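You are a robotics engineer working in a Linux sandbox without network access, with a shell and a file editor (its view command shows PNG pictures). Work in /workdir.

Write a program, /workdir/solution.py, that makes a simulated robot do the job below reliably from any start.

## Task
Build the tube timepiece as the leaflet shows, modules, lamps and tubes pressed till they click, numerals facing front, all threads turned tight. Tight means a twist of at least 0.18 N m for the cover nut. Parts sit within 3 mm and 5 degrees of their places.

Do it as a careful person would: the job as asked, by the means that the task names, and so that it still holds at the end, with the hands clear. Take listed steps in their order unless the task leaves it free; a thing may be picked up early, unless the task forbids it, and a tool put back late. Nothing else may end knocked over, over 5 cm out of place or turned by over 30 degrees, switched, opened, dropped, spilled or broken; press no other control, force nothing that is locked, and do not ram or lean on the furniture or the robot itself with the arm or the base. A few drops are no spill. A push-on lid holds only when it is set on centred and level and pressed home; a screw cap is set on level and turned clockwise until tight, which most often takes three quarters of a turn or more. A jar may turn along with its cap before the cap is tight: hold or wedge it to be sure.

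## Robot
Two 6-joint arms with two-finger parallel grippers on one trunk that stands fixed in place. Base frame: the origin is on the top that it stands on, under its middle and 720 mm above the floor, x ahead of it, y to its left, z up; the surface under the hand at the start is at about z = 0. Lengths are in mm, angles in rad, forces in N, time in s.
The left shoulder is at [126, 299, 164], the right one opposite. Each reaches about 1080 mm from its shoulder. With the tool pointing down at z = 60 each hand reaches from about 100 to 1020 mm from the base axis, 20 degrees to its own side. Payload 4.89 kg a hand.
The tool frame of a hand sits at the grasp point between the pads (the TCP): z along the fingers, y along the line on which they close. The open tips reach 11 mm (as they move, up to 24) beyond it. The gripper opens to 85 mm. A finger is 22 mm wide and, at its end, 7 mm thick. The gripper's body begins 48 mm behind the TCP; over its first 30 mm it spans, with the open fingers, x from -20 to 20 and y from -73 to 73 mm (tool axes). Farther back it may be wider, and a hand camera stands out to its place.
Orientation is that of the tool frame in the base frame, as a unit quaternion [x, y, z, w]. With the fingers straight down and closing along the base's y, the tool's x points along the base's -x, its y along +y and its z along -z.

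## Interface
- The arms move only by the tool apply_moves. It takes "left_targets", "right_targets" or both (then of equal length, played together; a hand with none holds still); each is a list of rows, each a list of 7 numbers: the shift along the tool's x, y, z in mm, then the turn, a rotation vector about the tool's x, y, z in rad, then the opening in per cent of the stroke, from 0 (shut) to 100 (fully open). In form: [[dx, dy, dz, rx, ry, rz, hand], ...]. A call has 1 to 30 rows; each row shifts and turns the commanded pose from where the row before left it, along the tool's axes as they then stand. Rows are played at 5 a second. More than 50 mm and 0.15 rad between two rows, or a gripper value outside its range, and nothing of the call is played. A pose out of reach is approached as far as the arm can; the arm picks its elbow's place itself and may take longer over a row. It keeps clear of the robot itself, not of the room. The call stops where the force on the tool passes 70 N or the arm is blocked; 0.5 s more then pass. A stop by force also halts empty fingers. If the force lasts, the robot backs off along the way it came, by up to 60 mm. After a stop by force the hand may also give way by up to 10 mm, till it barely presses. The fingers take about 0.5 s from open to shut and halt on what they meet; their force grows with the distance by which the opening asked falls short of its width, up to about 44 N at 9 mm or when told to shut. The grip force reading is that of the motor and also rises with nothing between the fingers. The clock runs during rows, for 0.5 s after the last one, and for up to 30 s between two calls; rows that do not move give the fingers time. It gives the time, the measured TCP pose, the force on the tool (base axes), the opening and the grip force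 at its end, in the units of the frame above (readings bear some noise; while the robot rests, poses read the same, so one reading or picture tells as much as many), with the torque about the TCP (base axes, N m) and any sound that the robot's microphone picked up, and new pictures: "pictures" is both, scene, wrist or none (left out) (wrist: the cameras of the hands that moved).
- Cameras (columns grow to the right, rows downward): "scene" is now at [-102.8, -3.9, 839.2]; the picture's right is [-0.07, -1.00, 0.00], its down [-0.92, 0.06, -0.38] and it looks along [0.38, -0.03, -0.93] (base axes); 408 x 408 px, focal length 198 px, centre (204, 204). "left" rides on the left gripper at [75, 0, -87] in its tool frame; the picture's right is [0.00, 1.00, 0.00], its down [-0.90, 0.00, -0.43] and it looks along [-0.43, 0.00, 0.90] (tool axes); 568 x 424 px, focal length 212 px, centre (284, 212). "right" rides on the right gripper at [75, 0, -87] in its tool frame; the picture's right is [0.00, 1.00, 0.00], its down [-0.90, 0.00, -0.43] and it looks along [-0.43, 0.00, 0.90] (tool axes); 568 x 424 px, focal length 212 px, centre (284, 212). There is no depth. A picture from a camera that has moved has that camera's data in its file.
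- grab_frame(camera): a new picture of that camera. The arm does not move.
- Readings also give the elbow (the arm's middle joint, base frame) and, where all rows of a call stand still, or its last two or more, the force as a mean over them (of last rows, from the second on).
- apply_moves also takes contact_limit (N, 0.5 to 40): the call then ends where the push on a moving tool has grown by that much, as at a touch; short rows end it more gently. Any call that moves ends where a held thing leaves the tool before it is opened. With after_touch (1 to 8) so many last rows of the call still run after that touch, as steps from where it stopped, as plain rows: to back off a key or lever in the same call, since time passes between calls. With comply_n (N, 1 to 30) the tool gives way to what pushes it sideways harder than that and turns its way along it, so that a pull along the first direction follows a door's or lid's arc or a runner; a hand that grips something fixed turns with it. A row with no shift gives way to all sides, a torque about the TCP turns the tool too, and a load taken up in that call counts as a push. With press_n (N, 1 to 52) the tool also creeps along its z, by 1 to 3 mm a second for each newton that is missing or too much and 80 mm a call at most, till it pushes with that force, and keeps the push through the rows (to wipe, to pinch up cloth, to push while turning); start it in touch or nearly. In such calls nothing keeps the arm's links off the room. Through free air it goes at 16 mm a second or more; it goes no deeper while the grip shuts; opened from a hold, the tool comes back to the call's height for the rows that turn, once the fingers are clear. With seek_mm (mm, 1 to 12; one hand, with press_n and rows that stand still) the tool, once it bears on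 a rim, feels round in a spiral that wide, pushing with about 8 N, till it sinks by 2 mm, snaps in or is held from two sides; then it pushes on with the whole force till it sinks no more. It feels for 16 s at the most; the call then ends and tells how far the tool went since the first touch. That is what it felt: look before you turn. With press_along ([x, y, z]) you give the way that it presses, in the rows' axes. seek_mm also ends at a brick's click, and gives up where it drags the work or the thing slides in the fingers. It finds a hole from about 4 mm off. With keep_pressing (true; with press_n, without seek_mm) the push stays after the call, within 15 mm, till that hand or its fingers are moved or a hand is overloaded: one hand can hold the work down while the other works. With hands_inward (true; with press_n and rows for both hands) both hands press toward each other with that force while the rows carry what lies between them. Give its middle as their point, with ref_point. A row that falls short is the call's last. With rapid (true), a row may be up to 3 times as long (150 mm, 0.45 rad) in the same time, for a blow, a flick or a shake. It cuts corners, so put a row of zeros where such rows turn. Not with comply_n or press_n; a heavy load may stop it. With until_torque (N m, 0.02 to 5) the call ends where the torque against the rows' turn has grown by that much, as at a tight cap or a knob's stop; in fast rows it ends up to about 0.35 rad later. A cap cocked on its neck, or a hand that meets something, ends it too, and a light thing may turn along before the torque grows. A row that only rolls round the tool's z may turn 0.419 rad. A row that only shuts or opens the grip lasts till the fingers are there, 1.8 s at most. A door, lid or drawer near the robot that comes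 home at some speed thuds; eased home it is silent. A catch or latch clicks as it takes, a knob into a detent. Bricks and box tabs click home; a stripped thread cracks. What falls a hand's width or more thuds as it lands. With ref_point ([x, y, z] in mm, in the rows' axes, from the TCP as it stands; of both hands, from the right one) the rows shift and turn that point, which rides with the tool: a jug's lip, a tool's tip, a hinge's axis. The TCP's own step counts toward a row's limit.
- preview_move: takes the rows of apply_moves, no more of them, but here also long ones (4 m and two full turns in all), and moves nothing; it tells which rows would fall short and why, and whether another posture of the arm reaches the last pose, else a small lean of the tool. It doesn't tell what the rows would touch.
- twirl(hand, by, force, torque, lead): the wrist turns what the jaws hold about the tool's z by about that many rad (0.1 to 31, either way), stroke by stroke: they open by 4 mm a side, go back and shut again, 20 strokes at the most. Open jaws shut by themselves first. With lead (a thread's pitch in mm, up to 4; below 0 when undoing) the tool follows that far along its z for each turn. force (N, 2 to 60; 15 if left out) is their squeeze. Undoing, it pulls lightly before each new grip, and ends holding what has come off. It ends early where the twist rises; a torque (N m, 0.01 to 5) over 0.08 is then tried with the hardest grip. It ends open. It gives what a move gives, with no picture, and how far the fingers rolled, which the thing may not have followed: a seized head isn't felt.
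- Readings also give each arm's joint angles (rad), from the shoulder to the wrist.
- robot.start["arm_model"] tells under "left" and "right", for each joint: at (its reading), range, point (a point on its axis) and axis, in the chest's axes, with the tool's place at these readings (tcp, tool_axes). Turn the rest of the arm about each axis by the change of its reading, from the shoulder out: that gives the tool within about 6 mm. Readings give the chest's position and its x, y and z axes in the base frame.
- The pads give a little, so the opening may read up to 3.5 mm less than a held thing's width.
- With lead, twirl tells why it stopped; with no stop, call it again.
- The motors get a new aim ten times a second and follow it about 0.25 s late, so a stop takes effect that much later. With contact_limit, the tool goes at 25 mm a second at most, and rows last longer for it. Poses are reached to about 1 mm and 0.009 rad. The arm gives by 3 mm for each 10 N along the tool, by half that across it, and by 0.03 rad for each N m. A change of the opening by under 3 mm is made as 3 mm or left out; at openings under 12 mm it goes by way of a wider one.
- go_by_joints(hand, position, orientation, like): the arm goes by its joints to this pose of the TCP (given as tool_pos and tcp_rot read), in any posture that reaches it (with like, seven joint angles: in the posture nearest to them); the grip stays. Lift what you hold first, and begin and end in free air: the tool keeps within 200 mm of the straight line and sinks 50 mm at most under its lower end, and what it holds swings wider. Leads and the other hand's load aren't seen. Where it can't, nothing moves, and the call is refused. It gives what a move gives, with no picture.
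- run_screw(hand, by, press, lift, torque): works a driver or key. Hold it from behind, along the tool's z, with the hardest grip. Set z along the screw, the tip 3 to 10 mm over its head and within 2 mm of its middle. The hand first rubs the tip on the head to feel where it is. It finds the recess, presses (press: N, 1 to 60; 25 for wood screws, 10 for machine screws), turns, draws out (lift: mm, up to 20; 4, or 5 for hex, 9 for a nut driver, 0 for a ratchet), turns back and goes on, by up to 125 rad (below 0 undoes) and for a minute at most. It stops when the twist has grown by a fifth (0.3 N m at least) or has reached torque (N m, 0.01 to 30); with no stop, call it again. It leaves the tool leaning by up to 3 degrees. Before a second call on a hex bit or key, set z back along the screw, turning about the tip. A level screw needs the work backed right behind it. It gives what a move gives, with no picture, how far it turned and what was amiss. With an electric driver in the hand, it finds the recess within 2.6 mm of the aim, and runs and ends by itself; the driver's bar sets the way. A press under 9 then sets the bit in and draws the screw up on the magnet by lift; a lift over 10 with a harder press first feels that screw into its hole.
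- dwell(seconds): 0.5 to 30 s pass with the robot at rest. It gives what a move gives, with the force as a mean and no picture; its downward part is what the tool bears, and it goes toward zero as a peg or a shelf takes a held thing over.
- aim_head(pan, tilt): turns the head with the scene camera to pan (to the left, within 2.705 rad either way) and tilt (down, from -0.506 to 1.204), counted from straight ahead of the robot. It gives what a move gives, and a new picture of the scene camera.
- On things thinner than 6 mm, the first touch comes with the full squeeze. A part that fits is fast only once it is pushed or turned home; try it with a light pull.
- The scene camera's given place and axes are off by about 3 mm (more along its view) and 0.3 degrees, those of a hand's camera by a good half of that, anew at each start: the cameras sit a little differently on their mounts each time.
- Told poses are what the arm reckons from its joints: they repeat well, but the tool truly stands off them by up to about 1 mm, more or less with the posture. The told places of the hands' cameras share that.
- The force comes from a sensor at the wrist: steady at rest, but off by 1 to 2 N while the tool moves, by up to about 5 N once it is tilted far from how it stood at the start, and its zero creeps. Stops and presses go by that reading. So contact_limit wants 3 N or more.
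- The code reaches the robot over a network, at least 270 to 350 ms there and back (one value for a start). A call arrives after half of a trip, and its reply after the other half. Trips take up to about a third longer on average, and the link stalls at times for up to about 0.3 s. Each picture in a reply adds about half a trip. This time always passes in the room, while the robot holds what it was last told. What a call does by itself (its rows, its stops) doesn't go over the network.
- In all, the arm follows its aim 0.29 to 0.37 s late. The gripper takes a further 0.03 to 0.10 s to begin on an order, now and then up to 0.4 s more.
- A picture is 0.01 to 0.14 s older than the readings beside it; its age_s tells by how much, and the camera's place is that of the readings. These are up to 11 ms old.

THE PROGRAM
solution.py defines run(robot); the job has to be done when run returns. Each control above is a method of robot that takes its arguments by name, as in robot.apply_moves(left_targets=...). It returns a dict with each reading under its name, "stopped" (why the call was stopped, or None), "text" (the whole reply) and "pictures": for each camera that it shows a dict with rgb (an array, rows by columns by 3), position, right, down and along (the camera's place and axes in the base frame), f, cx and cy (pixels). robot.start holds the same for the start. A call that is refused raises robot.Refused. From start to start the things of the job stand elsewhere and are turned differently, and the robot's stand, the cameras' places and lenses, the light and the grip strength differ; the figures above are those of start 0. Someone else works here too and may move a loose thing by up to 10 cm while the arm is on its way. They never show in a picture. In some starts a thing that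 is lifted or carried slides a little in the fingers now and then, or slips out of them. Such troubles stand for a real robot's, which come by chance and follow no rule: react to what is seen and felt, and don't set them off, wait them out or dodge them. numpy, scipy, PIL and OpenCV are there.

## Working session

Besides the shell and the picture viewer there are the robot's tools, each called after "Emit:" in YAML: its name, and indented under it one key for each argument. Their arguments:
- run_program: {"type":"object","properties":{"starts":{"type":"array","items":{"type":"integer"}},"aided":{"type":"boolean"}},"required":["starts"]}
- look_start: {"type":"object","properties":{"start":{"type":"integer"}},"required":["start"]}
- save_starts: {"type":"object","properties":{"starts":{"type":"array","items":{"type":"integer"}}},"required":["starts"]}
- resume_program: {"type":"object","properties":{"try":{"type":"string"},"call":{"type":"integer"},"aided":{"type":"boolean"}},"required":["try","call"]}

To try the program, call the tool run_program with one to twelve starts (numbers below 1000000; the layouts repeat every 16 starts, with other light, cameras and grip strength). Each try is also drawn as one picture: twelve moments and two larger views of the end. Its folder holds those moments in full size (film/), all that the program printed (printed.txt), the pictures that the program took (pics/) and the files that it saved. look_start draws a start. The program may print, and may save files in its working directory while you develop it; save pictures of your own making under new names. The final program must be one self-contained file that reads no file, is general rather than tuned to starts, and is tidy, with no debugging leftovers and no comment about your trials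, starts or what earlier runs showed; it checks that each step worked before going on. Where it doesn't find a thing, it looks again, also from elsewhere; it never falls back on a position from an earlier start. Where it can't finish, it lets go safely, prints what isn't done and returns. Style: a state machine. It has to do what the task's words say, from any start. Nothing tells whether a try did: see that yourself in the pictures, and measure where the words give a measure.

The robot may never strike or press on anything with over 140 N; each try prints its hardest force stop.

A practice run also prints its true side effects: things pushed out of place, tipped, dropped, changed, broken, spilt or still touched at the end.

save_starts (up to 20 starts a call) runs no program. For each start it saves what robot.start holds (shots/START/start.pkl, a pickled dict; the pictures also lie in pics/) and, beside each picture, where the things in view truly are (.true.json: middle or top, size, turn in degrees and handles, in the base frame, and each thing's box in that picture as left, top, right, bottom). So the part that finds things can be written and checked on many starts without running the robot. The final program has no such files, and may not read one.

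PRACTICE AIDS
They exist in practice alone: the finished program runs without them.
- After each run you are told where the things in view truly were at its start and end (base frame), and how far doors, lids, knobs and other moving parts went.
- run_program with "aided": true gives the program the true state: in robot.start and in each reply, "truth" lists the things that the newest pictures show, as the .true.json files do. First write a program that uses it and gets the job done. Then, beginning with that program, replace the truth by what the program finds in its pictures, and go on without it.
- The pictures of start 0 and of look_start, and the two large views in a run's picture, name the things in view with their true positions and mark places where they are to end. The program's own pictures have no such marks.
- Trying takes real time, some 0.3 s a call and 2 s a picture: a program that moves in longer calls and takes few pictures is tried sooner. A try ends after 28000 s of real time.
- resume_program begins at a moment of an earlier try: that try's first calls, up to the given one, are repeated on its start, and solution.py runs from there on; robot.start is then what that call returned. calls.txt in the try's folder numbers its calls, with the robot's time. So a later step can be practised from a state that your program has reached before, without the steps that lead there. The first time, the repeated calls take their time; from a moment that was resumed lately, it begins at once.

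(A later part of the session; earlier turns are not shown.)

```bash
cd /workdir && cat src/d_body.py src/j_cell.py
```

```text
# ---------------------------------------------------------------- moving the robot

class Trouble(Exception):
    """A step did not go as it should; the state machine decides how to go on."""


class Blocked(Trouble):
    """The arm has no way to where it should go; it has not moved."""


def told_pose(reply, hand):
    return pose(reply[hand + '_tool_pos'], Rotation.from_quat(reply[hand + '_tcp_rot']).as_matrix())


def on_grid(tool):
    """The nearest pose that the arm can take: it moves in steps of 1 mm and half a degree."""
    result = pose(np.round(tool[:3, 3]), tool[:3, :3])
    if lean_of(tool @ DOWN) < 0.3:
        result[:3, :3] = (turn(Z, np.round(2 * yaw_of(tool @ DOWN)) / 2) @ DOWN)[:3, :3]
    return result


class Arm:
    """One arm. It keeps track of the pose that it was last told to take."""
    GIVE = 0.35

    def __init__(self, robot, hand):
        self.robot, self.hand, self.reply = robot, hand, robot.start
        self.aim = self.measured
        self.opening = min(self.gap, 85.0)
        self.heard = []

    @property
    def measured(self):
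        return told_pose(self.reply, self.hand)

    @property
    def joints(self):
        return np.delete(self.reply[self.hand + '_joint angles'], 2)

    @property
    def gap(self):
        return self.reply[self.hand + '_finger_gap']

    @property
    def force(self):
        return np.array(self.reply[self.hand + '_ft_force'])

    @property
    def twist(self):
        return self.reply[self.hand + '_torque'][2]

    @property
    def clicked(self):
        """Whether the last that was heard is a part snapping in, and not one popping out."""
        return self.heard[-1:] == ['snap']

    def rows(self, path):
        rows = []
        for start, goal in zip([self.aim, *path], path):
            step = inverse(start) @ goal
            spin = Rotation.from_matrix(step[:3, :3]).as_rotvec()
            rows.append([*step[:3, 3].tolist(), *spin.tolist(), float(min(self.opening / 0.85, 100))])
        return {self.hand + '_targets': rows}

    def play(self, path, **options):
        """Plays the poses as rows. Returns why the arm stopped short, or None."""
        for first in range(0, len(path), 30):
            batch = path[first:first + 30]
            self.reply = self.robot.apply_moves(**self.rows(batch), **options)
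            self.heard += re.findall('snap|pop', ' '.join(re.findall('heard: (.*)', self.reply['text'])))
            stop = self.reply['stopped']
            if stop and 'measured one' in stop:
                self.aim = self.measured
            elif stop:
                self.aim = self.nearest([self.aim, *batch])
            else:
                self.aim = batch[-1]
            if stop:
                return stop
        return None

    def nearest(self, path):
        fine = [tool for a, b in zip(path, path[1:]) for tool in [a, *straight(a, b, 0.25, 0.25)]]
        measured = self.measured
        return min(fine, key=lambda tool: distance(tool, measured) + angle_between(tool, measured))

    def near_aim(self, tolerance):
        return distance(self.aim, self.measured) < tolerance and angle_between(self.aim, self.measured) < tolerance / 2

    def follow(self, path):
        """Goes along a path through free air and makes sure that it got there."""
        stop = self.play(path)
        if not stop and not self.near_aim(3):
            print('      lag',(self.measured-self.aim)[:3,3],angle_between(self.aim,self.measured),len(path))  #D
            stop = self.rest(2)
        if not stop and not self.near_aim(3) and self.near_aim(15):
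            print('      off',(self.measured-self.aim)[:3,3],angle_between(self.aim,self.measured))  #D
            self.settle(self.aim)
        if stop or not self.near_aim(3):
            self.aim = self.measured
            raise Trouble(f'the {self.hand} arm stopped short: {stop or "it was held back"}')

    def line(self, goal, step=40.0):
        self.follow(straight(self.aim, goal, step))

    def rest(self, rows=1, **options):
        return self.play([self.aim] * rows, **options)

    def grip(self, opening):
        self.opening = opening
        self.rest()
        return self.gap

    def feel(self, goal, force=4.0, step=1.5):
        """Moves straight toward the goal until it touches. Returns whether it touched."""
        return bool(self.play(straight(self.aim, goal, step), contact_limit=force))

    def press(self, force):
        """Pushes straight down and keeps the push. The hand gives way to what a former push has put on it sideways."""
        yielded = shifted(self.aim, 0.2 * self.force * (1, 1, 0) * (self.force[2] > 10))
        self.push([yielded] * 5, force)

    def push(self, path, force, **options):
        """Plays the poses with a downward push. Returns whether the arm stopped short."""
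        stop = self.play(path, press_n=force, press_along=(-self.aim[2, :3]).tolist(), **options)
        self.aim = shifted(self.aim, ((self.measured - self.aim)[2, 3] - self.GIVE * max(self.force[2], 0)) * Z)
        return bool(stop)

    def ease(self):
        """Takes the push off without leaving the touch."""
        for _ in range(3):
            before = self.force[2]
            self.play([pose(self.measured[:3, 3], self.aim[:3, :3])] * 2)
            if before - self.force[2] < 5:
                return

    def settle(self, tool):
        """Takes a nearby pose as an absolute aim, which ends any doubt about the pose last told."""
        q = joints_for(self.hand, tool)
        like = np.insert(self.joints if q is None else q, 2, 0).tolist()
        try:
            self.reply = self.robot.go_by_joints(hand=self.hand, position=tool[:3, 3].tolist(), like=like,
                                                 orientation=Rotation.from_matrix(tool[:3, :3]).as_quat().tolist())
            self.aim = self.measured if self.reply['stopped'] else tool
        except self.robot.Refused:
            self.play(straight(self.aim, tool, 40))
            self.aim = self.aim if self.near_aim(3) else self.measured

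    def balks_at(self, path, beyond=()):
        """The first pose of a path, or of the stops beyond it, that the robot finds out of reach; else None."""
        stops = [*path[::-1 - len(path) // (30 - len(beyond))][::-1], *beyond]
        try:
            short = stops and re.search(r'fall short: row (\d+)', self.robot.preview_move(**self.rows(stops))['text'])
        except self.robot.Refused:
            return None
        return stops[int(short[1]) - 1] if short else None


# ---------------------------------------------------------------- the robot at its bench

NEAR, WIDE = 170.0, 330.0


@dataclass
class Shot:
    """A picture of a hand's camera, with how the robot stood."""
    hand: str
    picture: dict
    tool: np.ndarray
    blockers: list


class Cell:
    """The robot, with what it has learnt of its cameras and of the bench."""

    def __init__(self, robot):
        self.robot, self.chart = robot, None
        self.arms = {hand: Arm(robot, hand) for hand in HANDS}
        self.lenses = {hand: self.told_lens(hand) for hand in HANDS}
        self.arm, self.parked, self.shunned = self.arms[HANDS[0]], set(), []

    @property
    def joints(self):
        return {hand: arm.joints for hand, arm in self.arms.items()}

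    def told_lens(self, hand):
        """A hand camera's pose in the tool's frame and its zoom, before calibration."""
        return inverse(told_pose(self.robot.start, hand)) @ camera_pose(self.robot.start['pictures'][hand]), 1.0

    def planner(self, hand, *without):
        other = PARKED if self.parked else self.arms[HANDS[hand == 'right']].joints
        solids = solids_of(self.chart.apart_from(*without), glass=True)
        shunned = [joints for whose, joints in self.shunned if whose == hand and joints is not None]
        return Planner(hand, other, self.chart.bench, solids, self.chart.floor, shunned)

    def way(self, arm, stops, load=None, *without):
        """A free way to the first of the stops, such that the robot itself accepts it and the further stops.

        Postures at which this fails are shunned from then on.
        """
        for _ in range(5):
            planner = self.planner(arm.hand, *without)
            escape = planner.escape(arm.aim, arm.opening, load)
            path = planner.route([arm.aim, *escape][-1], stops[0], arm.opening, load)
            balk = stops[0] if path is None else arm.balks_at(escape + path, stops[1:])
            if balk is None:
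                return escape + path
            print('      balk',arm.hand,'no route' if path is None else 'refused',balk[:3,3],joints_for(arm.hand,balk),np.round(planner.room(balk,arm.opening,load)))  #D
            self.shunned.append((arm.hand, joints_for(arm.hand, balk, slack=0.3)))
            if any(distance(balk, stop) + angle_between(balk, stop) < 15 for stop in stops):
                break
        raise Blocked(f'no free way for the {arm.hand} arm')

    def travel(self, arm, *stops):
        """Goes to the first of the stops; with a part in hand, at half the speed."""
        path = self.way(arm, stops, self.chart.load_points)
        if self.chart.load:
            path = [tool for start, goal in zip([arm.aim, *path], path) for tool in straight(start, goal, 23.5, 8.1)]
        arm.follow(path)

    def withdraw(self, hand, height):
        """Feels its way up and in from where a hand may hang: behind the back wall or over the neighbour's bench."""
        arm = self.arms[hand]
        if arm.aim[2, 3] < height:
            arm.feel(shifted(arm.aim, (height + 1 - arm.aim[2, 3]) * Z), 10, 5)
        if arm.play(self.planner(hand).escape(arm.aim, arm.opening), contact_limit=10):
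            raise Trouble(f'the {hand} hand met something')

    def park(self, hand):
        if hand not in self.parked:
            try:
                self.travel(self.arms[hand], forward(hand, PARKED)[0])
            except Blocked:
                raise Trouble(f'the {hand} arm cannot stand up') from None
            self.parked.add(hand)

    def go(self, hand, tool, *beyond):
        """Takes this hand to a pose through free air, with the other arm parked, if it can go on from there."""
        self.park(HANDS[hand == 'right'])
        self.arm = self.arms[hand]
        self.parked.discard(hand)
        self.travel(self.arm, on_grid(tool), *beyond)
        self.arm.settle(on_grid(tool))

    def overview(self, pan):
        picture = self.robot.aim_head(pan=pan, tilt=1.15)['pictures']['scene']
        return View(picture, camera_pose(picture), robot_solids(self.joints))

    def shoot(self):
        arm = self.arm
        arm.rest(pictures='wrist')
        if self.chart.load:
            self.chart.load.frame = arm.measured @ self.chart.held
        fingers = [solid.moved(arm.measured) for solid in hand_solids(arm.gap)]
        return Shot(arm.hand, arm.reply['pictures'][arm.hand], arm.measured,
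                    robot_solids(self.joints, arm.hand) + fingers)

    def view(self, shot):
        mount, zoom = self.lenses[shot.hand]
        view = View(shot.picture, shot.tool @ mount, shot.blockers, zoom)
        view.balance(self.chart.bench, solids_of(self.chart.things, glass=True))
        return view

    def vantages(self, hands, target, reach, slant, dislike):
        """Free poses from which a hand's camera sees the target, the most fitting first."""
        options = []
        for hand, azimuth, lean, stretch in itertools.product(hands, range(0, 360, 15), (0, 12, -12, 24, -20, 36),
                                                              (1, 1.2, 1.5)):
            aside = np.clip(slant + lean, 12, 27)
            tool = turn(Z, azimuth) @ DOWN @ turn(Y, aside - slant - lean)
            ray = reach * stretch * carry(turn(Y, -aside), Z)
            tool = shifted(tool, target - carry(tool, CAMERA + ray))
            q = joints_for(hand, tool)
            if q is not None:
                effort = 5 * np.abs(q - self.arms[hand].joints).max() + 15 * (hand in self.parked)
                options.append((abs(lean) + 60 * (stretch - 1) + effort + dislike(carry(tool, CAMERA)), hand, tool))
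        planners = {hand: self.planner(hand) for hand in hands}
        for _, hand, tool in sorted(options, key=lambda option: option[0]):
            own, things = planners[hand].room(tool, self.arms[hand].opening, self.chart.load_points)
            if own > 10 and things > 18 and planners[hand].sees(tool, target):
                yield hand, tool

    def look_at(self, target, reach=NEAR, slant=20, earlier=(), side=None, hands=HANDS):
        """A picture of the target, or None. It is taken slant degrees from overhead, from a given side if
        there is one, and else from another direction than the earlier cameras."""
        def dislike(eye):
            ways = [(other - target) / np.linalg.norm(other - target) for other in (eye, *earlier)]
            if side is not None:
                return abs(wrap(np.degrees(np.arctan2(ways[0][1], ways[0][0])) - side))
            return sum(3 * max(40 - np.degrees(np.arccos(min(ways[0] @ way, 1))), 0) for way in ways[1:])

        hands = [self.arm.hand] if self.chart.load else hands
        for hand, tool in itertools.islice(self.vantages(hands, np.array(target, float), reach, slant, dislike), 3):
            try:
                self.go(hand, tool)
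                return self.shoot()
            except Trouble as trouble:
                print(f'{trouble}; trying another place to look from')
        return None

    def measure_afresh(self, host):
        """Looks at the plinth or the holder from up to three sides, till it shows well."""
        host.touched, eyes = True, []
        while host.touched and len(eyes) < 3 and (shot := self.look_at(host.middle, 220, 20, eyes)):
            eyes.append(shot.picture['position'])
            self.chart.measure(host, self.view(shot), afresh=True)
        if host.touched:
            raise Trouble(f'the {host.kind.name} does not show')

    def calibrate(self, hand):
        """Learns how a hand's camera sits on its mount from several pictures of the plinth."""
        plinth, shots, places = self.chart.plinth, [], []
        for place, reach, slant in ((0, 300, 10), (-50, NEAR, 30), (50, NEAR, 30), (0, 210, 35)):
            eyes = [shot.picture['position'] for shot in shots]
            if shot := self.look_at(carry(plinth.frame, (place, 0, BOARD)), reach, slant, eyes, hands=[hand]):
                plinth.touched = True
                self.chart.measure(plinth, self.view(shot), afresh=True)
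                if not plinth.touched:
                    shots.append(shot)
                    places.append(plinth.frame[:2, 3])
        if len(shots) < 3:
            raise Trouble(f'the {hand} camera gets no view of the plinth')
        self.fit_lens(hand, shots, places)
        return shots

    def fit_lens(self, hand, shots, places):
        """Shifts the camera so that the places at which it sees the plinth agree, then fits it to all the edges."""
        plinth, (mount, zoom) = self.chart.plinth, self.lenses[hand]
        terms = np.vstack([np.hstack([np.eye(2), -shot.tool[:2, :2]]) for shot in shots] + [0.3 * np.eye(4)[2:]])
        x, y, *shift = np.linalg.lstsq(terms, np.append(places, (0, 0)), rcond=None)[0]
        mount, zoom = self.lenses[hand] = shifted(mount, (*shift, 0)), zoom
        plinth.frame = upright(x, y, 0, yaw_of(plinth.frame))
        for reaches in ((6, 4, 3), (3, 2, 1.25)):
            sights = [(view, visible_edges(view, PLINTH, plinth.frame),
                       lambda p, camera=view.frame: np.diag([1 + p[9] / 100, 1 + p[9] / 100, 1, 1])
                       @ inverse(camera @ nudge(p)) @ plinth.frame @ upright(p[6], p[7], 0, p[8]))
                      for view in map(self.view, shots)]
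            p, share = register(sights, (2, 2, 3.5, 0.25, 0.25, 0.25, 3, 3, 1, 0.3), reaches)
            mount, zoom = self.lenses[hand] = mount @ nudge(p), zoom * (1 + p[9] / 100)
            plinth.frame = plinth.frame @ upright(p[6], p[7], 0, p[8])
        print(hand, 'lens', mount[:3, 3]-CAMERA, np.degrees(Rotation.from_matrix((inverse(self.told_lens(hand)[0])@mount)[:3, :3]).as_rotvec()), '%.4f %.2f'%(zoom, share), plinth.frame[:2,3],'%.2f'%yaw_of(plinth.frame))  #D
        if share < 0.4:
            self.lenses[hand] = self.told_lens(hand)
            raise Trouble(f'the pictures of the {hand} camera do not agree')
```

```bash
cd /workdir && cat src/g_find.py
```

```text
# ---------------------------------------------------------------- finding things in pictures

def find_mat(views):
    """The bench, from where the blue mat lies in pictures of the scene camera, or None."""
    step = 4
    xs, ys = np.arange(60, 620, step), np.arange(-SHOULDER[1] - 20 - MAT_LENGTH, 1300, step)
    points, evidence = lattice(xs, ys, [0]), 0
    for view in views:
        seen = view.look_up(view.clear, points) > 0.99
        blueness = view.look_up(view.tones[..., 1] - view.tones[..., 0], points)
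        bare = np.median(blueness[seen & (points[:, 0] < 200) & (np.abs(points[:, 1]) < 500)])
        evidence = evidence + seen * (2 * within(blueness - bare, (0.12, 0.42), 0.06) - 1)
    evidence = np.clip(evidence, -1, 1).reshape(len(xs), len(ys)).astype(np.float32)
    mat = np.ones((MAT_DEPTH // step, MAT_LENGTH // step), np.float32)
    _, best, _, (column, row) = cv2.minMaxLoc(cv2.matchTemplate(evidence, mat, cv2.TM_CCORR))
    return Bench(float(xs[row] + MAT_DEPTH), float(ys[column] + MAT_LENGTH)) if best > 0.1 * mat.size else None


def visible_edges(view, kind, frame, others=()):
    edges = kind.edges(carry(inverse(frame), view.eye))
    return edges[view.shows(carry(frame, edges[:, :3]), [*kind.at(frame), *others])]


def fit(views, kind, frame, spreads, others=(), reaches=(3.0, 2.0, 1.25), pivot=None):
    """Refines a thing's pose from its edges, and tells what share of them was found in place.

    Spreads are along and about the pivot's axes; the pivot is upright in the thing's middle unless given.
    """
    pivot = pose(carry(frame, kind.middle)) if pivot is None else pivot
    local = inverse(pivot) @ frame
    sights = [(view, visible_edges(view, kind, frame, others),
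               lambda params, base=inverse(view.frame) @ pivot: base @ nudge(params) @ local) for view in views]
    if sum(len(edges) for _, edges, _ in sights) < 12:
        return frame, 0.0
    params, share = register([sight for sight in sights if len(sight[1])], spreads, reaches)
    return pivot @ nudge(params) @ local, share


class Search:
    """Looks for things by their colours in one view, leaving aside what the known things explain."""

    def __init__(self, view, bench, known):
        self.view, self.bench, self.known = view, bench, known
        solids, self.explained = solids_of(known), np.zeros(view.clear.shape, np.float32)
        for colour in {solid.colour for solid in solids} - {'any', 'metal'}:
            near = view.covered([solid for solid in solids if solid.colour == colour], 3)
            self.explained = np.maximum(self.explained, near * (view.paint(colour) > 0.1))
        self.layers = {}

    def layer(self, colour, corner, size):
        """A window of the evidence for a colour: 1 for it, 0 against it, a half where the picture does not tell."""
        if colour not in self.layers:
            layer = np.where(self.view.clear, self.view.paint(colour) * (1 - self.explained / 2), 0.5)
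            self.layers[colour] = layer.astype(np.float32)
        move = np.float32([[1, 0, -corner[0]], [0, 1, -corner[1]]])
        return cv2.warpAffine(self.layers[colour], move, tuple(size), flags=cv2.INTER_NEAREST, borderValue=0.5)

    def sketch(self, kind, frame, margin):
        """The thing drawn into a window of the picture: the window's corner and a mask for each colour."""
        relative, side = inverse(self.view.frame) @ frame, np.sign(carry(inverse(frame), self.view.eye)[2])
        pixels = np.clip(self.view.pixels(carry(relative, kind.corners)), -60, np.add(self.view.clear.shape[::-1], 60))
        corner = pixels.min(0).astype(int) - margin
        labels = np.zeros((pixels.max(0).astype(int) + margin + 1 - corner)[::-1], np.uint8)
        colours = list(dict.fromkeys(solid.colour for solid in kind.solids))
        for solid in sorted(kind.solids, key=lambda solid: side * solid.frame[2, 3]):
            fill(labels, self.view.pixels(carry(relative, solid.corners())) - corner, 1 + colours.index(solid.colour))
            for x, radius in solid.bores:
                fill(labels, self.view.pixels(carry(relative, DRUM[:16] * (radius, radius, 2) + (x, 0, 2))) - corner, 0)
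        return corner, {colour: labels == 1 + index for index, colour in enumerate(colours)}

    def compare(self, kind, frame, reach):
        """Shifts a pose by up to reach mm to where its colours agree best. Returns the agreement and the pose."""
        middle = carry(frame, kind.middle)
        scale = self.view.scale(middle)
        reach, total = int(reach * scale) + 1, 0
        corner, masks = self.sketch(kind, frame, 0)
        for colour in masks.keys() - {'any'}:
            layer = self.layer(colour, corner - reach, np.add(masks[colour].shape[::-1], 2 * reach))
            gain = 2 * layer - 1 if colour == kind.key else layer - max(layer.mean(), 0.3)
            total = total + cv2.matchTemplate(gain, masks[colour].astype(np.float32), cv2.TM_CCORR)
        _, best, _, shift = cv2.minMaxLoc(total)
        moved = self.view.ground(self.view.project(middle) + shift - reach, middle[2])
        return best / scale ** 2, shifted(frame, moved - middle)

    def overlap(self, kind, frame):
        """How fully the key colour fills its place and keeps to it, from 0 to 1."""
        rim = int(5 * self.view.scale(carry(frame, kind.middle))) + 2
        corner, masks = self.sketch(kind, frame, rim)
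        key = masks[kind.key]
        layer = self.layer(kind.key, corner, key.shape[::-1])
        outside = ndimage.distance_transform_edt(~np.any(list(masks.values()), axis=0))
        told = layer != 0.5
        spill = layer[told & (outside > 1.5) & (outside <= rim)].sum()
        return layer[told & key].sum() / (max((told & key).sum(), 0.6 * key.sum()) + spill + 1e-6)

    def spots(self, kind):
        """Pixels in the middle of patches of the key colour that are about as large as they should be."""
        evidence = self.view.paint(kind.key) * (1 - self.explained)
        labels, count = ndimage.label(cv2.dilate(evidence, np.ones((5, 5), np.uint8)) > 0.5)
        indices = np.arange(1, count + 1)
        for area, (row, column) in zip(ndimage.sum(evidence, labels, indices),
                                       ndimage.center_of_mass(evidence, labels, indices)):
            point = self.view.ground((column, row), 12)
            if self.bench.holds(point) and 10 < area / self.view.scale(point) ** 2 < 6 * kind.radius ** 2:
                yield np.array([column, row])

    def guesses(self, kind, pixel):
        """For each way in which a thing could rest with its key colour at this pixel, the pose that suits best."""
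        grounds = [(None, 0.0, kind.tips)] + [(None, SUNK, (0,))] * (kind in (*MODULES, LAMP))
        grounds += [(thing, thing.frame[2, 3] + top, kind.tips) for thing in self.known
                    for top in TOPS.get(thing.kind, ())]
        for thing, height, tips in grounds:
            for tip in tips:
                lying = shifted(kind.lying(tip), height * Z)
                place = self.view.ground(pixel, carry(lying, kind.keynote)[2])
                if thing and np.any(np.abs(carry(inverse(thing.frame), place)[:2]) > thing.kind.corners.max(0)[:2]):
                    continue
                yaws = [0] if kind.period == 0 and tip % 180 == 0 else range(0, 360, 15)
                frames = [turn(Z, yaw) @ lying for yaw in yaws]
                yield max((self.compare(kind, shifted(frame, place - carry(frame, kind.keynote)), kind.radius / 3)
                           for frame in frames), key=lambda result: result[0])


def find_slab(searches, kind, bench, level=0.0):
    """The likeliest place of a large, flat thing in several views, with its overlap for a merit."""
    step, top = 3, next(solid for solid in kind.solids if solid.colour == kind.key)
    height = top.frame[2, 3] + top.half[2] + level
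    xs, ys = np.arange(-60, bench.far + 30, step), np.arange(bench.left - MAT_LENGTH - 150, bench.left + 140, step)
    points, sums, counts = lattice(xs, ys, [height]), 0, 0.1
    for search in searches:
        weight = search.view.look_up(search.view.clear, points) * bench.holds(points, 10)
        sums = sums + weight * (search.view.look_up(search.view.paint(kind.key) * (1 - search.explained), points) - 0.3)
        counts = counts + weight
    evidence, best = (sums / counts).reshape(len(xs), len(ys)).astype(np.float32), []
    span = np.arange(-50, 51) * step
    for yaw in range(0, 180, 3):
        beyond = (np.abs(carry(turn(Z, -yaw), lattice(span, span, [0]))) - top.half)[:, :2].max(1)
        kernel = np.select([beyond < 0, beyond < 12], [1, -1]).reshape(len(span), -1).astype(np.float32)
        _, value, _, (column, row) = cv2.minMaxLoc(cv2.filter2D(evidence, -1, kernel, borderType=cv2.BORDER_CONSTANT))
        best.append((value, xs[row], ys[column], yaw))
    _, x, y, yaw = max(best)
    frames = [upright(x, y, level, yaw + flip) for flip in range(0, kind.period, 180)]
    frame = max(frames, key=lambda frame: sum(search.compare(kind, frame, 4)[0] for search in searches))
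    return Thing(kind, frame, max(search.overlap(kind, frame) for search in searches))


def fit_dark(searches, frames):
    """Rough poses of the cover, each shifted and tilted till it lies on what is dark in the views, the best first."""
    points = lattice(np.arange(-138, 139, 4), (-26, -22, -15, -7, 0, 7, 15, 22, 26), [2])
    dark, results = Clutter(COVER.solids, hollow=True).distances(points) < 0, []
    layers = {blur: [cv2.GaussianBlur(search.layer('dark', (0, 0), search.view.clear.shape[::-1]), (0, 0), blur) - 0.5
                     for search in searches] for blur in (6, 2)}

    def errors(frame, blur):
        return np.hstack([search.view.look_up(layer, carry(frame, points)) + 0.5 - dark
                          for search, layer in zip(searches, layers[blur])])

    for frame in frames:
        for blur in (6,) * 8 + (2,) * 6:
            error = errors(frame, blur)
            slopes = np.array([errors(frame @ nudge(step), blur) - error for step in np.eye(6) / 2]) * 2
            frame = frame @ nudge(-np.linalg.solve(slopes @ slopes.T + 0.01 * np.eye(6), slopes @ error))
        results.append((np.sum(errors(frame, 2) ** 2), frame))
    return [frame for _, frame in sorted(results, key=lambda result: result[0])]


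LEVEL, SURE, FAINT, TALLEST = (3, 3, 0.7, 0, 0, 1), 0.45, 0.28, 75.0


def home_in(views, kind, frame, spreads, others=(), pivot=None):
    """Fits a pose near to where it is, and from further off if that finds clearly more of the edges."""
    near = fit(views, kind, frame, spreads, others, pivot=pivot)
    rough, _ = fit(views, kind, frame, spreads, others, (8, 6, 4), pivot)
    far = fit(views, kind, rough, spreads, others, pivot=pivot)
    return far if far[1] > near[1] + 0.04 else near


def find_again(view, bench, kind, frame, others=()):
    """A large thing's pose in a wide view, near the given pose or wherever its colours show, and its share of edges."""
    rough = find_slab([Search(view, bench, [])], kind, bench).frame
    near, far = (home_in([view], kind, start, LEVEL, others) for start in (frame, rough))
    return far if far[1] > max(near[1] + 0.1, 0.45) else near


def find_held(view, kind, frame, pivot, turning):
    """A part's pose in the fingers, and its share of edges. It counts as slid only if it fits clearly better so.

    A turn about its own axis is looked for only on request, as it shows well only against a distant ground.
    """
    def attempt(slide, doubt):
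        spreads = (0.8, 0.5, 0.2, 0.1, 0.3, (2 if turning else 0.4) * (kind.period > 0))
        found, share = fit([view], kind, pivot @ slide @ inverse(pivot) @ frame, spreads, pivot=pivot)
        return share - doubt if share > 0.4 or not doubt else 0, found, share

    along = (2.5, -2.5, 5, -5) + (9, -9, 26, -26) * (kind is COVER)
    deeper = {COVER: (2.5, 4.5, 6.5), TUBE: (2.5, -2.5, 4.5, -4.5)}.get(kind, ())
    slides = [*np.outer(along, X), *np.outer(deeper, Z)]
    attempts = [attempt(pose(), 0), *[attempt(pose(slide), 0.12) for slide in slides]]
    if turning and kind in MODULES:
        attempts += [attempt(turn(frame[:3, 2] @ pivot[:3, :3], yaw), 0.06) for yaw in (5, -5, 10, -10, 16, -16)]
    return max(attempts, key=lambda result: result[0])[1:]


def sight_of(view, thing, solids):
    """How much a view has to say about a thing: little if it is far off, nothing if it is hidden."""
    kind, nearness = thing.kind, min(view.scale(thing.middle), 1.3) ** 2
    if kind is COVER:
        return nearness * view.shows(carry(thing.frame, kind.points), solids).mean() ** 2
    points = carry(thing.frame, (kind.middle + kind.corners) / 2)
    return nearness * max(2 * view.shows(points[points[:, 2] >= np.median(points[:, 2])], solids).mean() - 1, 0)


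def judge(searches, kind, frame, solids, free=False):
    """Refines a rough pose in the views that show it best, and gives it a merit by its colours and edges."""
    weights = np.array([sight_of(search.view, Thing(kind, frame), solids) for search in searches])
    chosen = [index for index in np.argsort(-weights)[:3] if weights[index] > 0.2 * weights.max()]
    if not chosen:
        return Thing(kind, frame)
    standing = kind.period == 0 and abs(frame[2, 2]) > 0.99
    spreads = (3, 3, 4 * free, 8 * free, 8 * free, 0 if standing else 8)
    frame, share = home_in([searches[index].view for index in chosen], kind, frame, spreads, solids)
    overlap = np.average([searches[index].overlap(kind, frame) for index in chosen], weights=weights[chosen])
    return Thing(kind, frame, np.average([overlap, share], weights=(1, 4 if kind.glass else 1)))


def find_parts(views, bench, known, kind, near=None, within_mm=np.inf):
    """The parts of a kind that the views show besides the known things, the surest first."""
    searches, solids, found, tried = [Search(view, bench, known) for view in views], solids_of(known), [], []
    spots = [(search, pixel, search.view.ground(pixel, kind.keynote[2])) for search in searches
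             for pixel in search.spots(kind)]
    for search, pixel, place in sorted(spots, key=lambda spot: -spot[0].view.scale(spot[2])):
        if near is not None and np.linalg.norm((place - near)[:2]) > within_mm:
            continue
        if any(np.linalg.norm(search.view.project(thing.middle) - pixel) < kind.radius * search.view.scale(place)
               for thing in found) or sum(np.linalg.norm(place - other) < 12 for other in tried) > 1:
            continue
        tried.append(place)
        guesses = sorted(search.guesses(kind, pixel), key=lambda guess: -guess[0])
        things = [judge(searches, kind, frame, solids) for value, frame in guesses[:6] if value > 0.4 * guesses[0][0]]
        best = max(things, key=lambda thing: thing.merit + 0.06 * (lean_of(thing.frame) < 1), default=None)
        if DEBUG and things: print('     ',kind.name,place.round(),' '.join('%.2f(z%.0f t%.0f y%.0f)'%(t.merit,t.frame[2,3],lean_of(t.frame),yaw_of(t.frame)) for t in things))  #D
        if best and best.merit > SURE and all(np.linalg.norm(best.middle - thing.middle) > 10 for thing in found):
            found.append(best)
    return sorted(found, key=lambda thing: -thing.merit)


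def read_mark(view, frame, solids):
    """A tube's pose turned so that its white mark is at its front, or None if the view does not show the mark."""
    angles = np.arange(0, 360, 3)
    out = np.column_stack([np.sin(np.radians(angles)), -np.cos(np.radians(angles)), 0 * angles])
    ring = carry(frame, 9.6 * out + 11 * Z)
    rays = view.eye - ring
    facing = (out @ frame[:3, :3].T * rays).sum(1) / np.linalg.norm(rays, axis=1)
    seen = (facing > 0.15) & (facing > 0.4 * facing.max()) & view.shows(ring, solids)
    light = np.mean([view.look_up(view.tones[..., 2], ring + rise * frame[:3, 2]) for rise in (-0.7, 0.7)], axis=0)
    light = ndimage.uniform_filter1d(light, 5, mode='wrap')
    peak = np.where(seen, light - np.maximum(np.roll(light, 8), np.roll(light, -8)), 0)
    if DEBUG: print('      mark %.2f at %d'%(peak.max(),yaw_of(frame)+angles[peak.argmax()]))  #D
    return frame @ turn(Z, angles[peak.argmax()]) if peak.max() > 0.22 else None
DEBUG=True  #D
```

```bash
cd /workdir && cat src/h_grasp.py src/f_kit.py
```

```text
# ---------------------------------------------------------------- choosing how to take a part

LEANS = (0, 6, -6, 12, -12, 20, -20, 28, -28, 36, -36, 42, -42, 48, -48, 55, -55, 62, -62)
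BITES = lattice(np.arange(2, 12.1, 0.5), np.arange(-8, 8.1))
HOVER, SWEEP, STROKE = 55.0, 24, 15


@dataclass
class Grasp:
    """A way to take a part and to set it down: held is the part's pose in the tool's frame.

    The hand comes from above or, if slanted, along its fingers.
    """
    hand: str
    pinch: Pinch
    opening: float
    slanted: bool
    held: np.ndarray
    seat: np.ndarray
    cost: float


def spun(frame, degrees):
    """A pose turned about the upright through its origin."""
    return pose(frame[:3, 3], (turn(Z, degrees) @ frame)[:3, :3])


def backed(tool, length, slanted=False):
    """The hand's pose when its open fingers have slid off a part: as near to upward as may be, or straight back."""
    way = -tool[:3, 2] if slanted else Z - tool[2, 1] * tool[:3, 1]
    return shifted(tool, length * way / np.linalg.norm(way))


def holds(thing):
    """The ways in which the fingers can close on a thing as it lies: cost, pinch and its pose in the tool's frame."""
    ground = thing.bottom if lean_of(thing.frame) > 5 and thing.bottom < 8 else 0
    lowest, (depth, side) = ground + (-0.2 if thing.kind is COVER else 1.3), BITES.T
    for pinch, flip, lean in itertools.product(thing.kind.pinches, (90, 270), LEANS):
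        square = pose(pinch.point) @ turn(Z, pinch.azimuth) @ turn(Y, -pinch.elevation) @ turn(Z, flip) @ DOWN
        x, slope, z = (thing.frame @ square)[2, :3]
        if abs(slope) > (0.1 if thing.kind.period == 0 else 0.5):
            continue
        tilt = wrap(lean + np.degrees(np.arctan2(-x, -z)))
        local = square @ turn(Y, tilt)
        quality = np.minimum(depth, 11 - np.abs(side)) + 0.05 * (depth - np.abs(side))
        if thing.kind in MODULES and pinch.firm:
            quality -= 0.3 * np.maximum(np.abs(side) - 2, 0)
        for frame, floor in ((local, pinch.floor), (thing.frame @ local, lowest)):
            dip = 11 * abs(frame[2, 0]) + (pinch.width / 2 + 12) * abs(frame[2, 1])
            quality[frame[2, 3] + depth * frame[2, 2] + side * frame[2, 0] - dip < floor - 0.11] = 0
        best = np.argmax(quality)
        if quality[best] >= 2:
            local = local @ pose((side[best], 0, depth[best] - tip_reach(pinch.width)))
            cost = pinch.cost + abs(lean) + abs(tilt) + 60 * abs(slope) + 10 * max(3.5 - quality[best], 0)
            yield cost, pinch, inverse(local)


def rough_holds(thing):
    """More ways to close on a thing, that go only by its outline as the fingers come down on it."""
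    points, found = carry(thing.frame, thing.kind.points), []
    for yaw, lean, aside in itertools.product(range(0, 360, 15), (0, 15, -15, 32, -32), (0, 4, -4, 8, -8)):
        tool = pose(thing.middle) @ turn(Z, yaw) @ DOWN @ turn(Y, lean) @ pose(aside * X)
        between = carry(inverse(tool), points)
        between = between[np.abs(between[:, 0]) < 9]
        if len(between) > 3 and np.ptp(between[:, 1]) < 58:
            (_, left, top), (_, width, height) = between.min(0), np.ptp(between, axis=0)
            for share in (0.9, 0.7, 0.5, 0.25):
                origin = (0, left + width / 2, top + min(share * height, 20) - tip_reach(width))
                found.append((abs(lean) / 2 + abs(aside) + width + 60 * (1 - share),
                              Pinch(thing.kind.middle, 0, width, 0, firm=False, rough=True),
                              inverse(tool @ pose(origin)) @ thing.frame))
    return found


def touches(thing):
    """Ways to put the shut fingers on top of the cover, so as to slide it along."""
    points = carry(thing.frame, COVER.points)
    for x, yaw, lean in itertools.product((0, 37, -37, 108, -108), range(0, 360, 45), (0, 15, -15, 30, -30)):
        spot = carry(thing.frame, (x, 0, 2))
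        spot[2] = points[np.linalg.norm(points - spot, axis=1) < 24, 2].max() + 1 + 11 * np.sin(np.radians(abs(lean)))
        tool = pose(spot) @ turn(Z, yaw_of(thing.frame) + yaw) @ DOWN @ turn(Y, lean) @ pose(-tip_reach(0) * Z)
        yield abs(x) + abs(lean), Pinch((x, 0, 4), 0, 0, 0, firm=False, rough=True, play=0), inverse(tool) @ thing.frame


def shortage(planner, tools, opening, wanted):
    """The cost of lacking room at these poses; infinite where one of them is not free."""
    cost = 0
    for tool, least in zip(tools, wanted):
        own, things = planner.room(tool, opening)
        if own < -14 or things < least:
            return np.inf
        cost = max(cost, 1.5 * max(14 - own, 0) + 3 * max(-own, 0) + 5 * max(least + 3 - things, 0) * (least > 1))
    return cost


def picking_cost(planner, thing, tool, pinch):
    """The cost of coming down on a part, the opening to do it with, and whether to come slanted.

    On the way to a module's components the fingers have to stay on their side of its board.
    """
    best, spares = (np.inf, 0, False), ((26, 0), (13, 12), (8, 20)) if pinch.rough else ((13, 0), (8, 8))
    spares = spares if pinch.width else ((0, 0),)
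    for slanted, (spare, cost) in itertools.product((False, True), spares):
        ways = np.array([backed(tool, 1, slanted)[:3, 3] - tool[:3, 3], -tool[:3, 2]])
        if thing.kind in MODULES and pinch.firm and (ways @ thing.frame[:3, 2]).min() < 0.1:
            continue
        cost += 4 * slanted
        if cost < best[0] and (not slanted or thing.bottom < 2 and lean_of(tool @ DOWN) > 15):
            tools = [backed(tool, length, slanted) for length in (0, 5, 14, 30, HOVER)]
            cost += shortage(planner, tools, pinch.width + spare, (0.6, 2, 2.5, 3, 5))
            best = min(best, (cost, pinch.width + spare, slanted))
    return best


def stroke(planner, tool, opening, limit=300):
    """How far the tool can turn clockwise from here."""
    return next((angle - STROKE for angle in range(STROKE, limit + 1, STROKE)
                 if min(planner.room(spun(tool, -angle), opening)) < 1.5), limit)


def working_turns(planner, kind, tool, opening):
    """The turns by which the hand works a part into its seat."""
    if kind is NUT:
        return -np.arange(stroke(planner, tool, opening), 0, -2 * STROKE)[::-1]
    return SWEEP * np.array([0.5, 1, -0.5, -1] if kind is TUBE else [])


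def setting_cost(planner, kind, tool, pinch, plinth):
    """The cost of setting a part down with the tool at this pose: on the plinth if one is given.

    The arm gives as it presses, so for a part that snaps in it should be able to reach deeper than the seat.
    """
    opening, lean = pinch.release, lean_of(tool @ DOWN)
    tools = [shifted(tool, height * Z) for height in (0, 10, 30, HOVER)]
    if plinth is None:
        return shortage(planner, tools, opening, (0.5, 3, 5, 5)) if lean < 70 and abs(tool[2, 1]) < 0.3 else np.inf
    cost = shortage(planner, tools, opening, (0.5, 1.5, 3, 5)) if lean < (1 if kind is NUT else 50) else np.inf
    turns = working_turns(planner, kind, tool, opening) if cost < np.inf else []
    if kind is NUT:
        cost += -6000 / turns[-1] if len(turns) > 2 else np.inf
    if kind in SNAPPING and cost < 80:
        cost = max(cost, min(shortage(planner, [shifted(tool, -15 * Z)], opening, [-99]), 80))
    if kind is TUBE:
        cost = max(cost, shortage(planner, [spun(tool, angle) for angle in turns], opening, (0, 0, 0, 0)))
    return cost + np.linalg.norm((carry(tool, CAMERA) - plinth[:3, 3])[:2]) / 20


def reach_cost(planners, plinth):
    """The cost of working with an upright hand on the least handy nut or tube of a plinth that stands so."""
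    def cost(kind, seat):
        pinch = kind.pinches[0]
        tool = shifted(plinth @ seat @ pose(pinch.point) @ DOWN, (tip_reach(pinch.width) - 5) * Z)
        return min(setting_cost(planner, kind, other, pinch, plinth)
                   for planner in planners.values() for other in turned(tool, 45 if kind is NUT else 180))

    return max(cost(kind, seat) for kind, seat in SEATS if kind in (NUT, TUBE))


def best_seat(planner, kind, pinch, held, seats, plinth, limit=np.inf, known=None):
    """The cheapest of the seats, each a cost and a pose, for a part that is held so. None if all exceed the limit."""
    best, known, grip = None, {} if known is None else known, inverse(held)
    for cost, seat in seats:
        if cost < limit:
            key = (planner.hand, pinch.width, *(np.round((seat @ grip)[:3].ravel(), 2) + 0))
            if key not in known:
                known[key] = setting_cost(planner, kind, seat @ grip, pinch, plinth)
            if cost + known[key] < limit:
                limit, best = cost + known[key], seat
    return limit, best


def best_grasp(planners, thing, seats, plinth, active, failed=(), ways=holds):
    """The cheapest way to bring a thing to one of the seats, or None. Poses like those that failed cost more."""
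    best, known = None, {}
    for cost, pinch, held in sorted(ways(thing), key=lambda hold: hold[0]):
        for hand, planner in planners.items():
            limit, tool = best.cost if best else np.inf, thing.frame @ inverse(held)
            if cost + 12 * (plinth is not None) < limit and (pinch.firm or plinth is None):
                pick_cost, *approach = picking_cost(planner, thing, tool, pinch)
                spent = cost + pick_cost + 6 * (hand != active) + sum(20 * (angle_between(tool, other) < 20)
                                                                      for other in failed)
                if spent < limit:
                    set_cost, seat = best_seat(planner, thing.kind, pinch, held, seats, plinth, limit - spent, known)
                    best = best if seat is None else Grasp(hand, pinch, *approach, held, seat, spent + set_cost)
    return best


def leading_on(planners, kind, places, seats, plinth):
    """Those of the places from which one hold brings a part to a seat, with a share of its cost added to theirs."""
    known, firm = {}, [hold for _, place in places[:1] for hold in holds(Thing(kind, place)) if hold[1].firm]
    ways = sorted(((cost + best_seat(planner, kind, pinch, held, seats, plinth, known=known)[0], planner, pinch, held)
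                   for cost, pinch, held in firm for planner in planners.values()), key=lambda way: way[0])
    for cost, place in places:
        onward = (spent + picking_cost(planner, Thing(kind, place), place @ inverse(held), pinch)[0]
                  for spent, planner, pinch, held in ways if spent < np.inf)
        onward = next((spent for spent in onward if spent < np.inf), None) if lean_of(place) < 5 else None
        if onward is not None:
            yield cost + onward / 2, place


def turned(seat, step):
    """A seat at each of the turns at which a part may sit in it."""
    return [spun(seat, angle) for angle in range(0, 360, step)]


# ---------------------------------------------------------------- the kit

@dataclass
class Pinch:
    """Where the fingers may take a part: a point, the way they close, the width, and how low they may reach.

    One that is not firm serves only to set the part down elsewhere. A rough one takes it however it comes.
    To let go, the fingers open by the play.
    """
    point: tuple
    azimuth: float
    width: float
    floor: float
    cost: float = 0.0
    firm: bool = True
    elevation: float = 0.0
    rough: bool = False
    play: float = 9.0

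    @property
    def release(self):
        return self.width + self.play


@dataclass(eq=False)
class Kind:
    """The shape of a thing. Its origin is at the middle of its foot, its front is toward -y.

    It is found by its key colour. Period is the turn after which it looks the same, 0 if it is round.
    Tips are the turns about x at which it can lie, and entry is how far above its seat it meets the socket.
    """
    name: str
    key: str
    solids: list
    holes: tuple = ()
    period: int = 360
    tips: tuple = (0,)
    pinches: tuple = ()
    entry: float = 0.0
    glass: tuple = ()

    def edges(self, eye):
        return np.vstack([silhouette(solid, eye) for solid in self.solids if solid.edged]
                         + [hole for hole in self.holes if eye[2] > hole[0, 2]])

    def at(self, frame):
        return [solid.moved(frame) for solid in self.solids]

    @cached_property
    def corners(self):
        return np.vstack([solid.corners() for solid in (*self.solids, *self.glass)])

    @cached_property
    def points(self):
        return np.vstack([solid.points() for solid in (*self.solids, *self.glass)])

    @cached_property
    def middle(self):
        return (self.corners.min(0) + self.corners.max(0)) / 2

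    @cached_property
    def keynote(self):
        """The middle of the part of it that has the key colour."""
        return next(solid for solid in self.solids if solid.colour == self.key).frame[:3, 3]

    @cached_property
    def radius(self):
        return np.linalg.norm(self.corners - self.middle, axis=1).max()

    def lying(self, tip):
        """Its pose when it lies so on level ground, with its middle over the origin."""
        frame = turn(X, tip) @ pose(-self.middle)
        return shifted(frame, -carry(frame, self.corners)[:, 2].min() * Z)


def module(name, colour, length, plug, components, pinches):
    solids = [block(0, 0, plug, 6, 0, 7, 'black'), block(0, 0, length, 24, 7, 8.6, colour),
              block(2.8 - length / 2, -9.2, 5.6, 5.6, 8.6, 8.65, 'white', edged=False), *components]
    corner = segment((-length / 2, -4, 8.6), (8 - length / 2, -12, 8.6), X + Y, 'white')
    by_ends = Pinch((0, 0, 7.8), 0, length, -99, 30, firm=False)
    return Kind(name, colour, solids, (corner,), tips=(0, 35, -35, 113, -113, 180), pinches=(*pinches, by_ends),
                entry=7)


def all_round(width, length, *levels):
    """Pinches of a round part: from every side at some heights, each with its floor, and end to end.

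    Only those at the first height are firm.
    """
    return (*[Pinch((0, 0, height), azimuth, width, floor, 10 * index, index == 0)
              for index, (height, floor) in enumerate(levels) for azimuth in range(0, 180, 15)],
            *[Pinch((x, 0, length / 2), -90, length, -99, 150 + abs(x), False, 90) for x in (0, 7, -7)])


BOARD, ROW, BACK, HOLDER_TOP, SUNK = 27.6, -19.0, 24.0, 14.0, 7.0
TUBE_PLACES, LAMP_PLACES, STUD_PLACES = (-88, -62, -13, 13, 62, 88), (-37.5, 37.5), (-120, 120)
MODULE_PLACES = ((-75, 'red', 54.5, 39.4), (0, 'blue', 48.6, 31.4), (70, 'purple', 40.5, 23.4))
COVER_BORES = (*[(x, 11) for x in TUBE_PLACES], *[(x, 6.8) for x in LAMP_PLACES], *[(x, 3.6) for x in STUD_PLACES])

PLINTH = Kind('plinth', 'green', [
    block(0, 0, 272, 90, 0, 26, 'wood', edged=False), block(0, 0, 262, 80, 26, BOARD, 'green'),
    *[block(x, BACK, pad, 28.5, BOARD, BOARD + 0.1, colour) for x, colour, pad, _ in MODULE_PLACES],
    *[block(x, BACK, socket, 11.4, BOARD, 35.6, 'dark') for x, _, _, socket in MODULE_PLACES],
    *[cylinder(x, ROW, 11, BOARD, 36.6, 'white') for x in TUBE_PLACES],
    *[cylinder(x, ROW, 7, BOARD, 36.2, 'white') for x in LAMP_PLACES],
    *[cylinder(x, ROW, 3, BOARD, 51.6, edged=False) for x in STUD_PLACES]],
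    (*[circle(x, ROW, 36.6, 3.9, 'black', 90, 140) for x in TUBE_PLACES],
     *[circle(x, ROW, 36.2, 2.5, 'black') for x in LAMP_PLACES]),
    pinches=(Pinch((0, BACK, 33), 90, 11.4, BOARD + 1),))
SUPPLY = module('supply module', 'red', 50, 33,
                [block(12, 0, 16, 16, 8.6, 17, 'metal'), cylinder(-8, 2, 5, 8.6, 18.6, 'metal')],
                (Pinch((3.5, 1, 14.5), 0, 33, 9.6), Pinch((7, 0, 14.5), 90, 16, 9.6, 35)))
CONTROLLER = module('controller module', 'blue', 44, 25,
                    [block(8, 0, 20, 16, 8.6, 16.5, 'metal'), block(-10, 2, 8, 8, 8.6, 9.6, 'dark')],
                    (Pinch((8, 0, 15), 0, 20, 10.4), Pinch((4, 0, 14.5), 90, 16, 9.6, 15)))
TIMEKEEPER = module('timekeeper module', 'purple', 36, 17, [cylinder(5, 0, 9.6, 8.6, 16.7, 'metal')],
                    tuple(Pinch((5, 0, 14.5), azimuth, 19.4, 9.6, cost)
                          for azimuth, cost in ((0, 0), (90, 5), (45, 10), (135, 10))))
SPACER = Kind('spacer', 'brass', [cylinder(0, 0, 6.6, 0, 11.4, 'brass')],
              period=0, tips=(0, 90), pinches=all_round(13.4, 11.8, (7, 2), (9.5, -7)), entry=23)
COVER = Kind('cover', 'dark', [block(0, 0, 262, 38, 0, 4, 'dark', bores=COVER_BORES)],
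             tuple(circle(x, 0, z, radius, 'any') for x, radius in COVER_BORES for z in (0, 4)), period=180,
             pinches=tuple(Pinch((x, 0, z), 90, 38, floor, abs(x) + cost, abs(x) < 30, play=5)
                           for z, floor, cost in ((2, -7, 0), (2, -1.5, 35), (4.3, -0.3, 55))
                           for x in range(-125, 126, 25)), entry=12)
NUT = Kind('nut', 'cream', [cylinder(0, 0, 7, 0, 4.5, 'brass'), cylinder(0, 0, 12.6, 4.5, 14.6, 'cream')],
           (circle(0, 0, 14.6, 3.1, 'black'),), period=0, tips=(0, 90, 180),
           pinches=all_round(25.8, 14.6, (9.5, 2.5), (9.5, -7)), entry=8.6)
LAMP = Kind('lamp', 'orange', [cylinder(0, 0, 2, 0, 7, edged=False), cylinder(0, 0, 6, 7, 28.8, 'white'),
                               cylinder(0, 0, 2.7, 28.8, 40.5, 'orange')],
            period=0, tips=(90,), pinches=all_round(12.1, 42.5, (23, 16), (24, 8.5), (24, 6)), entry=7)
TUBE = Kind('tube', 'black', [
    cylinder(0, 0, 3.5, 0, 7, edged=False), cylinder(0, 0, 9.3, 7, 15, 'black'),
    cylinder(0, 0, 6.5, 15, 47.6, 'black', edged=False), cylinder(0, 0, 7.25, 47.6, 48, 'mica')],
    period=0, tips=(90,), pinches=all_round(18, 64, (46, 36.5), (38, 15)), entry=7.2,
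    glass=(cylinder(0, 0, 9.1, 15, 64),))
TUBE_HOLDER = Kind('tube holder', 'grey', [block(0, 0, 190, 88, 0, HOLDER_TOP, 'grey')],
                   tuple(circle(x, y, HOLDER_TOP, radius, 'black') for y in (-26, 26)
                         for x, radius in ((-75, 5.9), (-25, 5.9), (25, 5.9), (75, 3.25))))
MODULE_HOLDER = Kind('module holder', 'grey', [block(0, 0, 215, 36, 0, HOLDER_TOP, 'grey')], period=180)
COVER_REST = Kind('cover rest', 'brass', [block(0, 0, 184, 14, 0, 6, 'brass'),
                                          *[block(x, 0, 14, 50, 0, 12, 'brass') for x in (-85, 85)]], period=180)
SLOTS = {TUBE: lattice((-75, -25, 25), (-26, 26), [SUNK]), LAMP: lattice([75], (-26, 26), [SUNK]),
         SUPPLY: [(73, 0, SUNK)], CONTROLLER: [(3, 0, SUNK)], TIMEKEEPER: [(-75, 0, SUNK)]}
FULL_HOLDER = replace(TUBE_HOLDER, solids=TUBE_HOLDER.solids + [solid for slot in SLOTS[TUBE]
                                                                for solid in TUBE.at(pose(slot))])
HOLDER_HOLES = replace(TUBE_HOLDER, solids=[replace(solid, edged=False) for solid in TUBE_HOLDER.solids])
MODULES = (SUPPLY, CONTROLLER, TIMEKEEPER)
SNAPPING = (*MODULES, LAMP, TUBE)
TOPS = {PLINTH: (BOARD, 32.5, 36.4), COVER: (4,), TUBE_HOLDER: (HOLDER_TOP,), MODULE_HOLDER: (HOLDER_TOP,)}
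REST_TOP = 12.0

SEATS = [*[(kind, upright(x, BACK, 28.6)) for kind, (x, *_) in zip(MODULES, MODULE_PLACES)],
         *[(SPACER, upright(x, ROW, BOARD)) for x in STUD_PLACES], (COVER, upright(0, ROW, 39.6)),
         *[(NUT, upright(x, ROW, 43.6)) for x in STUD_PLACES], *[(LAMP, upright(x, ROW, 29.4)) for x in LAMP_PLACES],
         *[(TUBE, upright(x, ROW, 29.7)) for x in TUBE_PLACES]]
KIT = Counter(kind for kind, _ in SEATS)


@dataclass(eq=False)
class Thing:
    """A thing on the bench. Merit tells how well it fits the pictures; touched, that it may have slid since."""
    kind: Kind
    frame: np.ndarray
    merit: float = 0.0
    seated: bool = False
    touched: bool = False

    @property
    def middle(self):
        return carry(self.frame, self.kind.middle)

    @property
    def bottom(self):
        return carry(self.frame, self.kind.corners)[:, 2].min()


def solids_of(things, glass=False):
    return [solid.moved(thing.frame) for thing in things for solid in (*thing.kind.solids, *thing.kind.glass * glass)]
```

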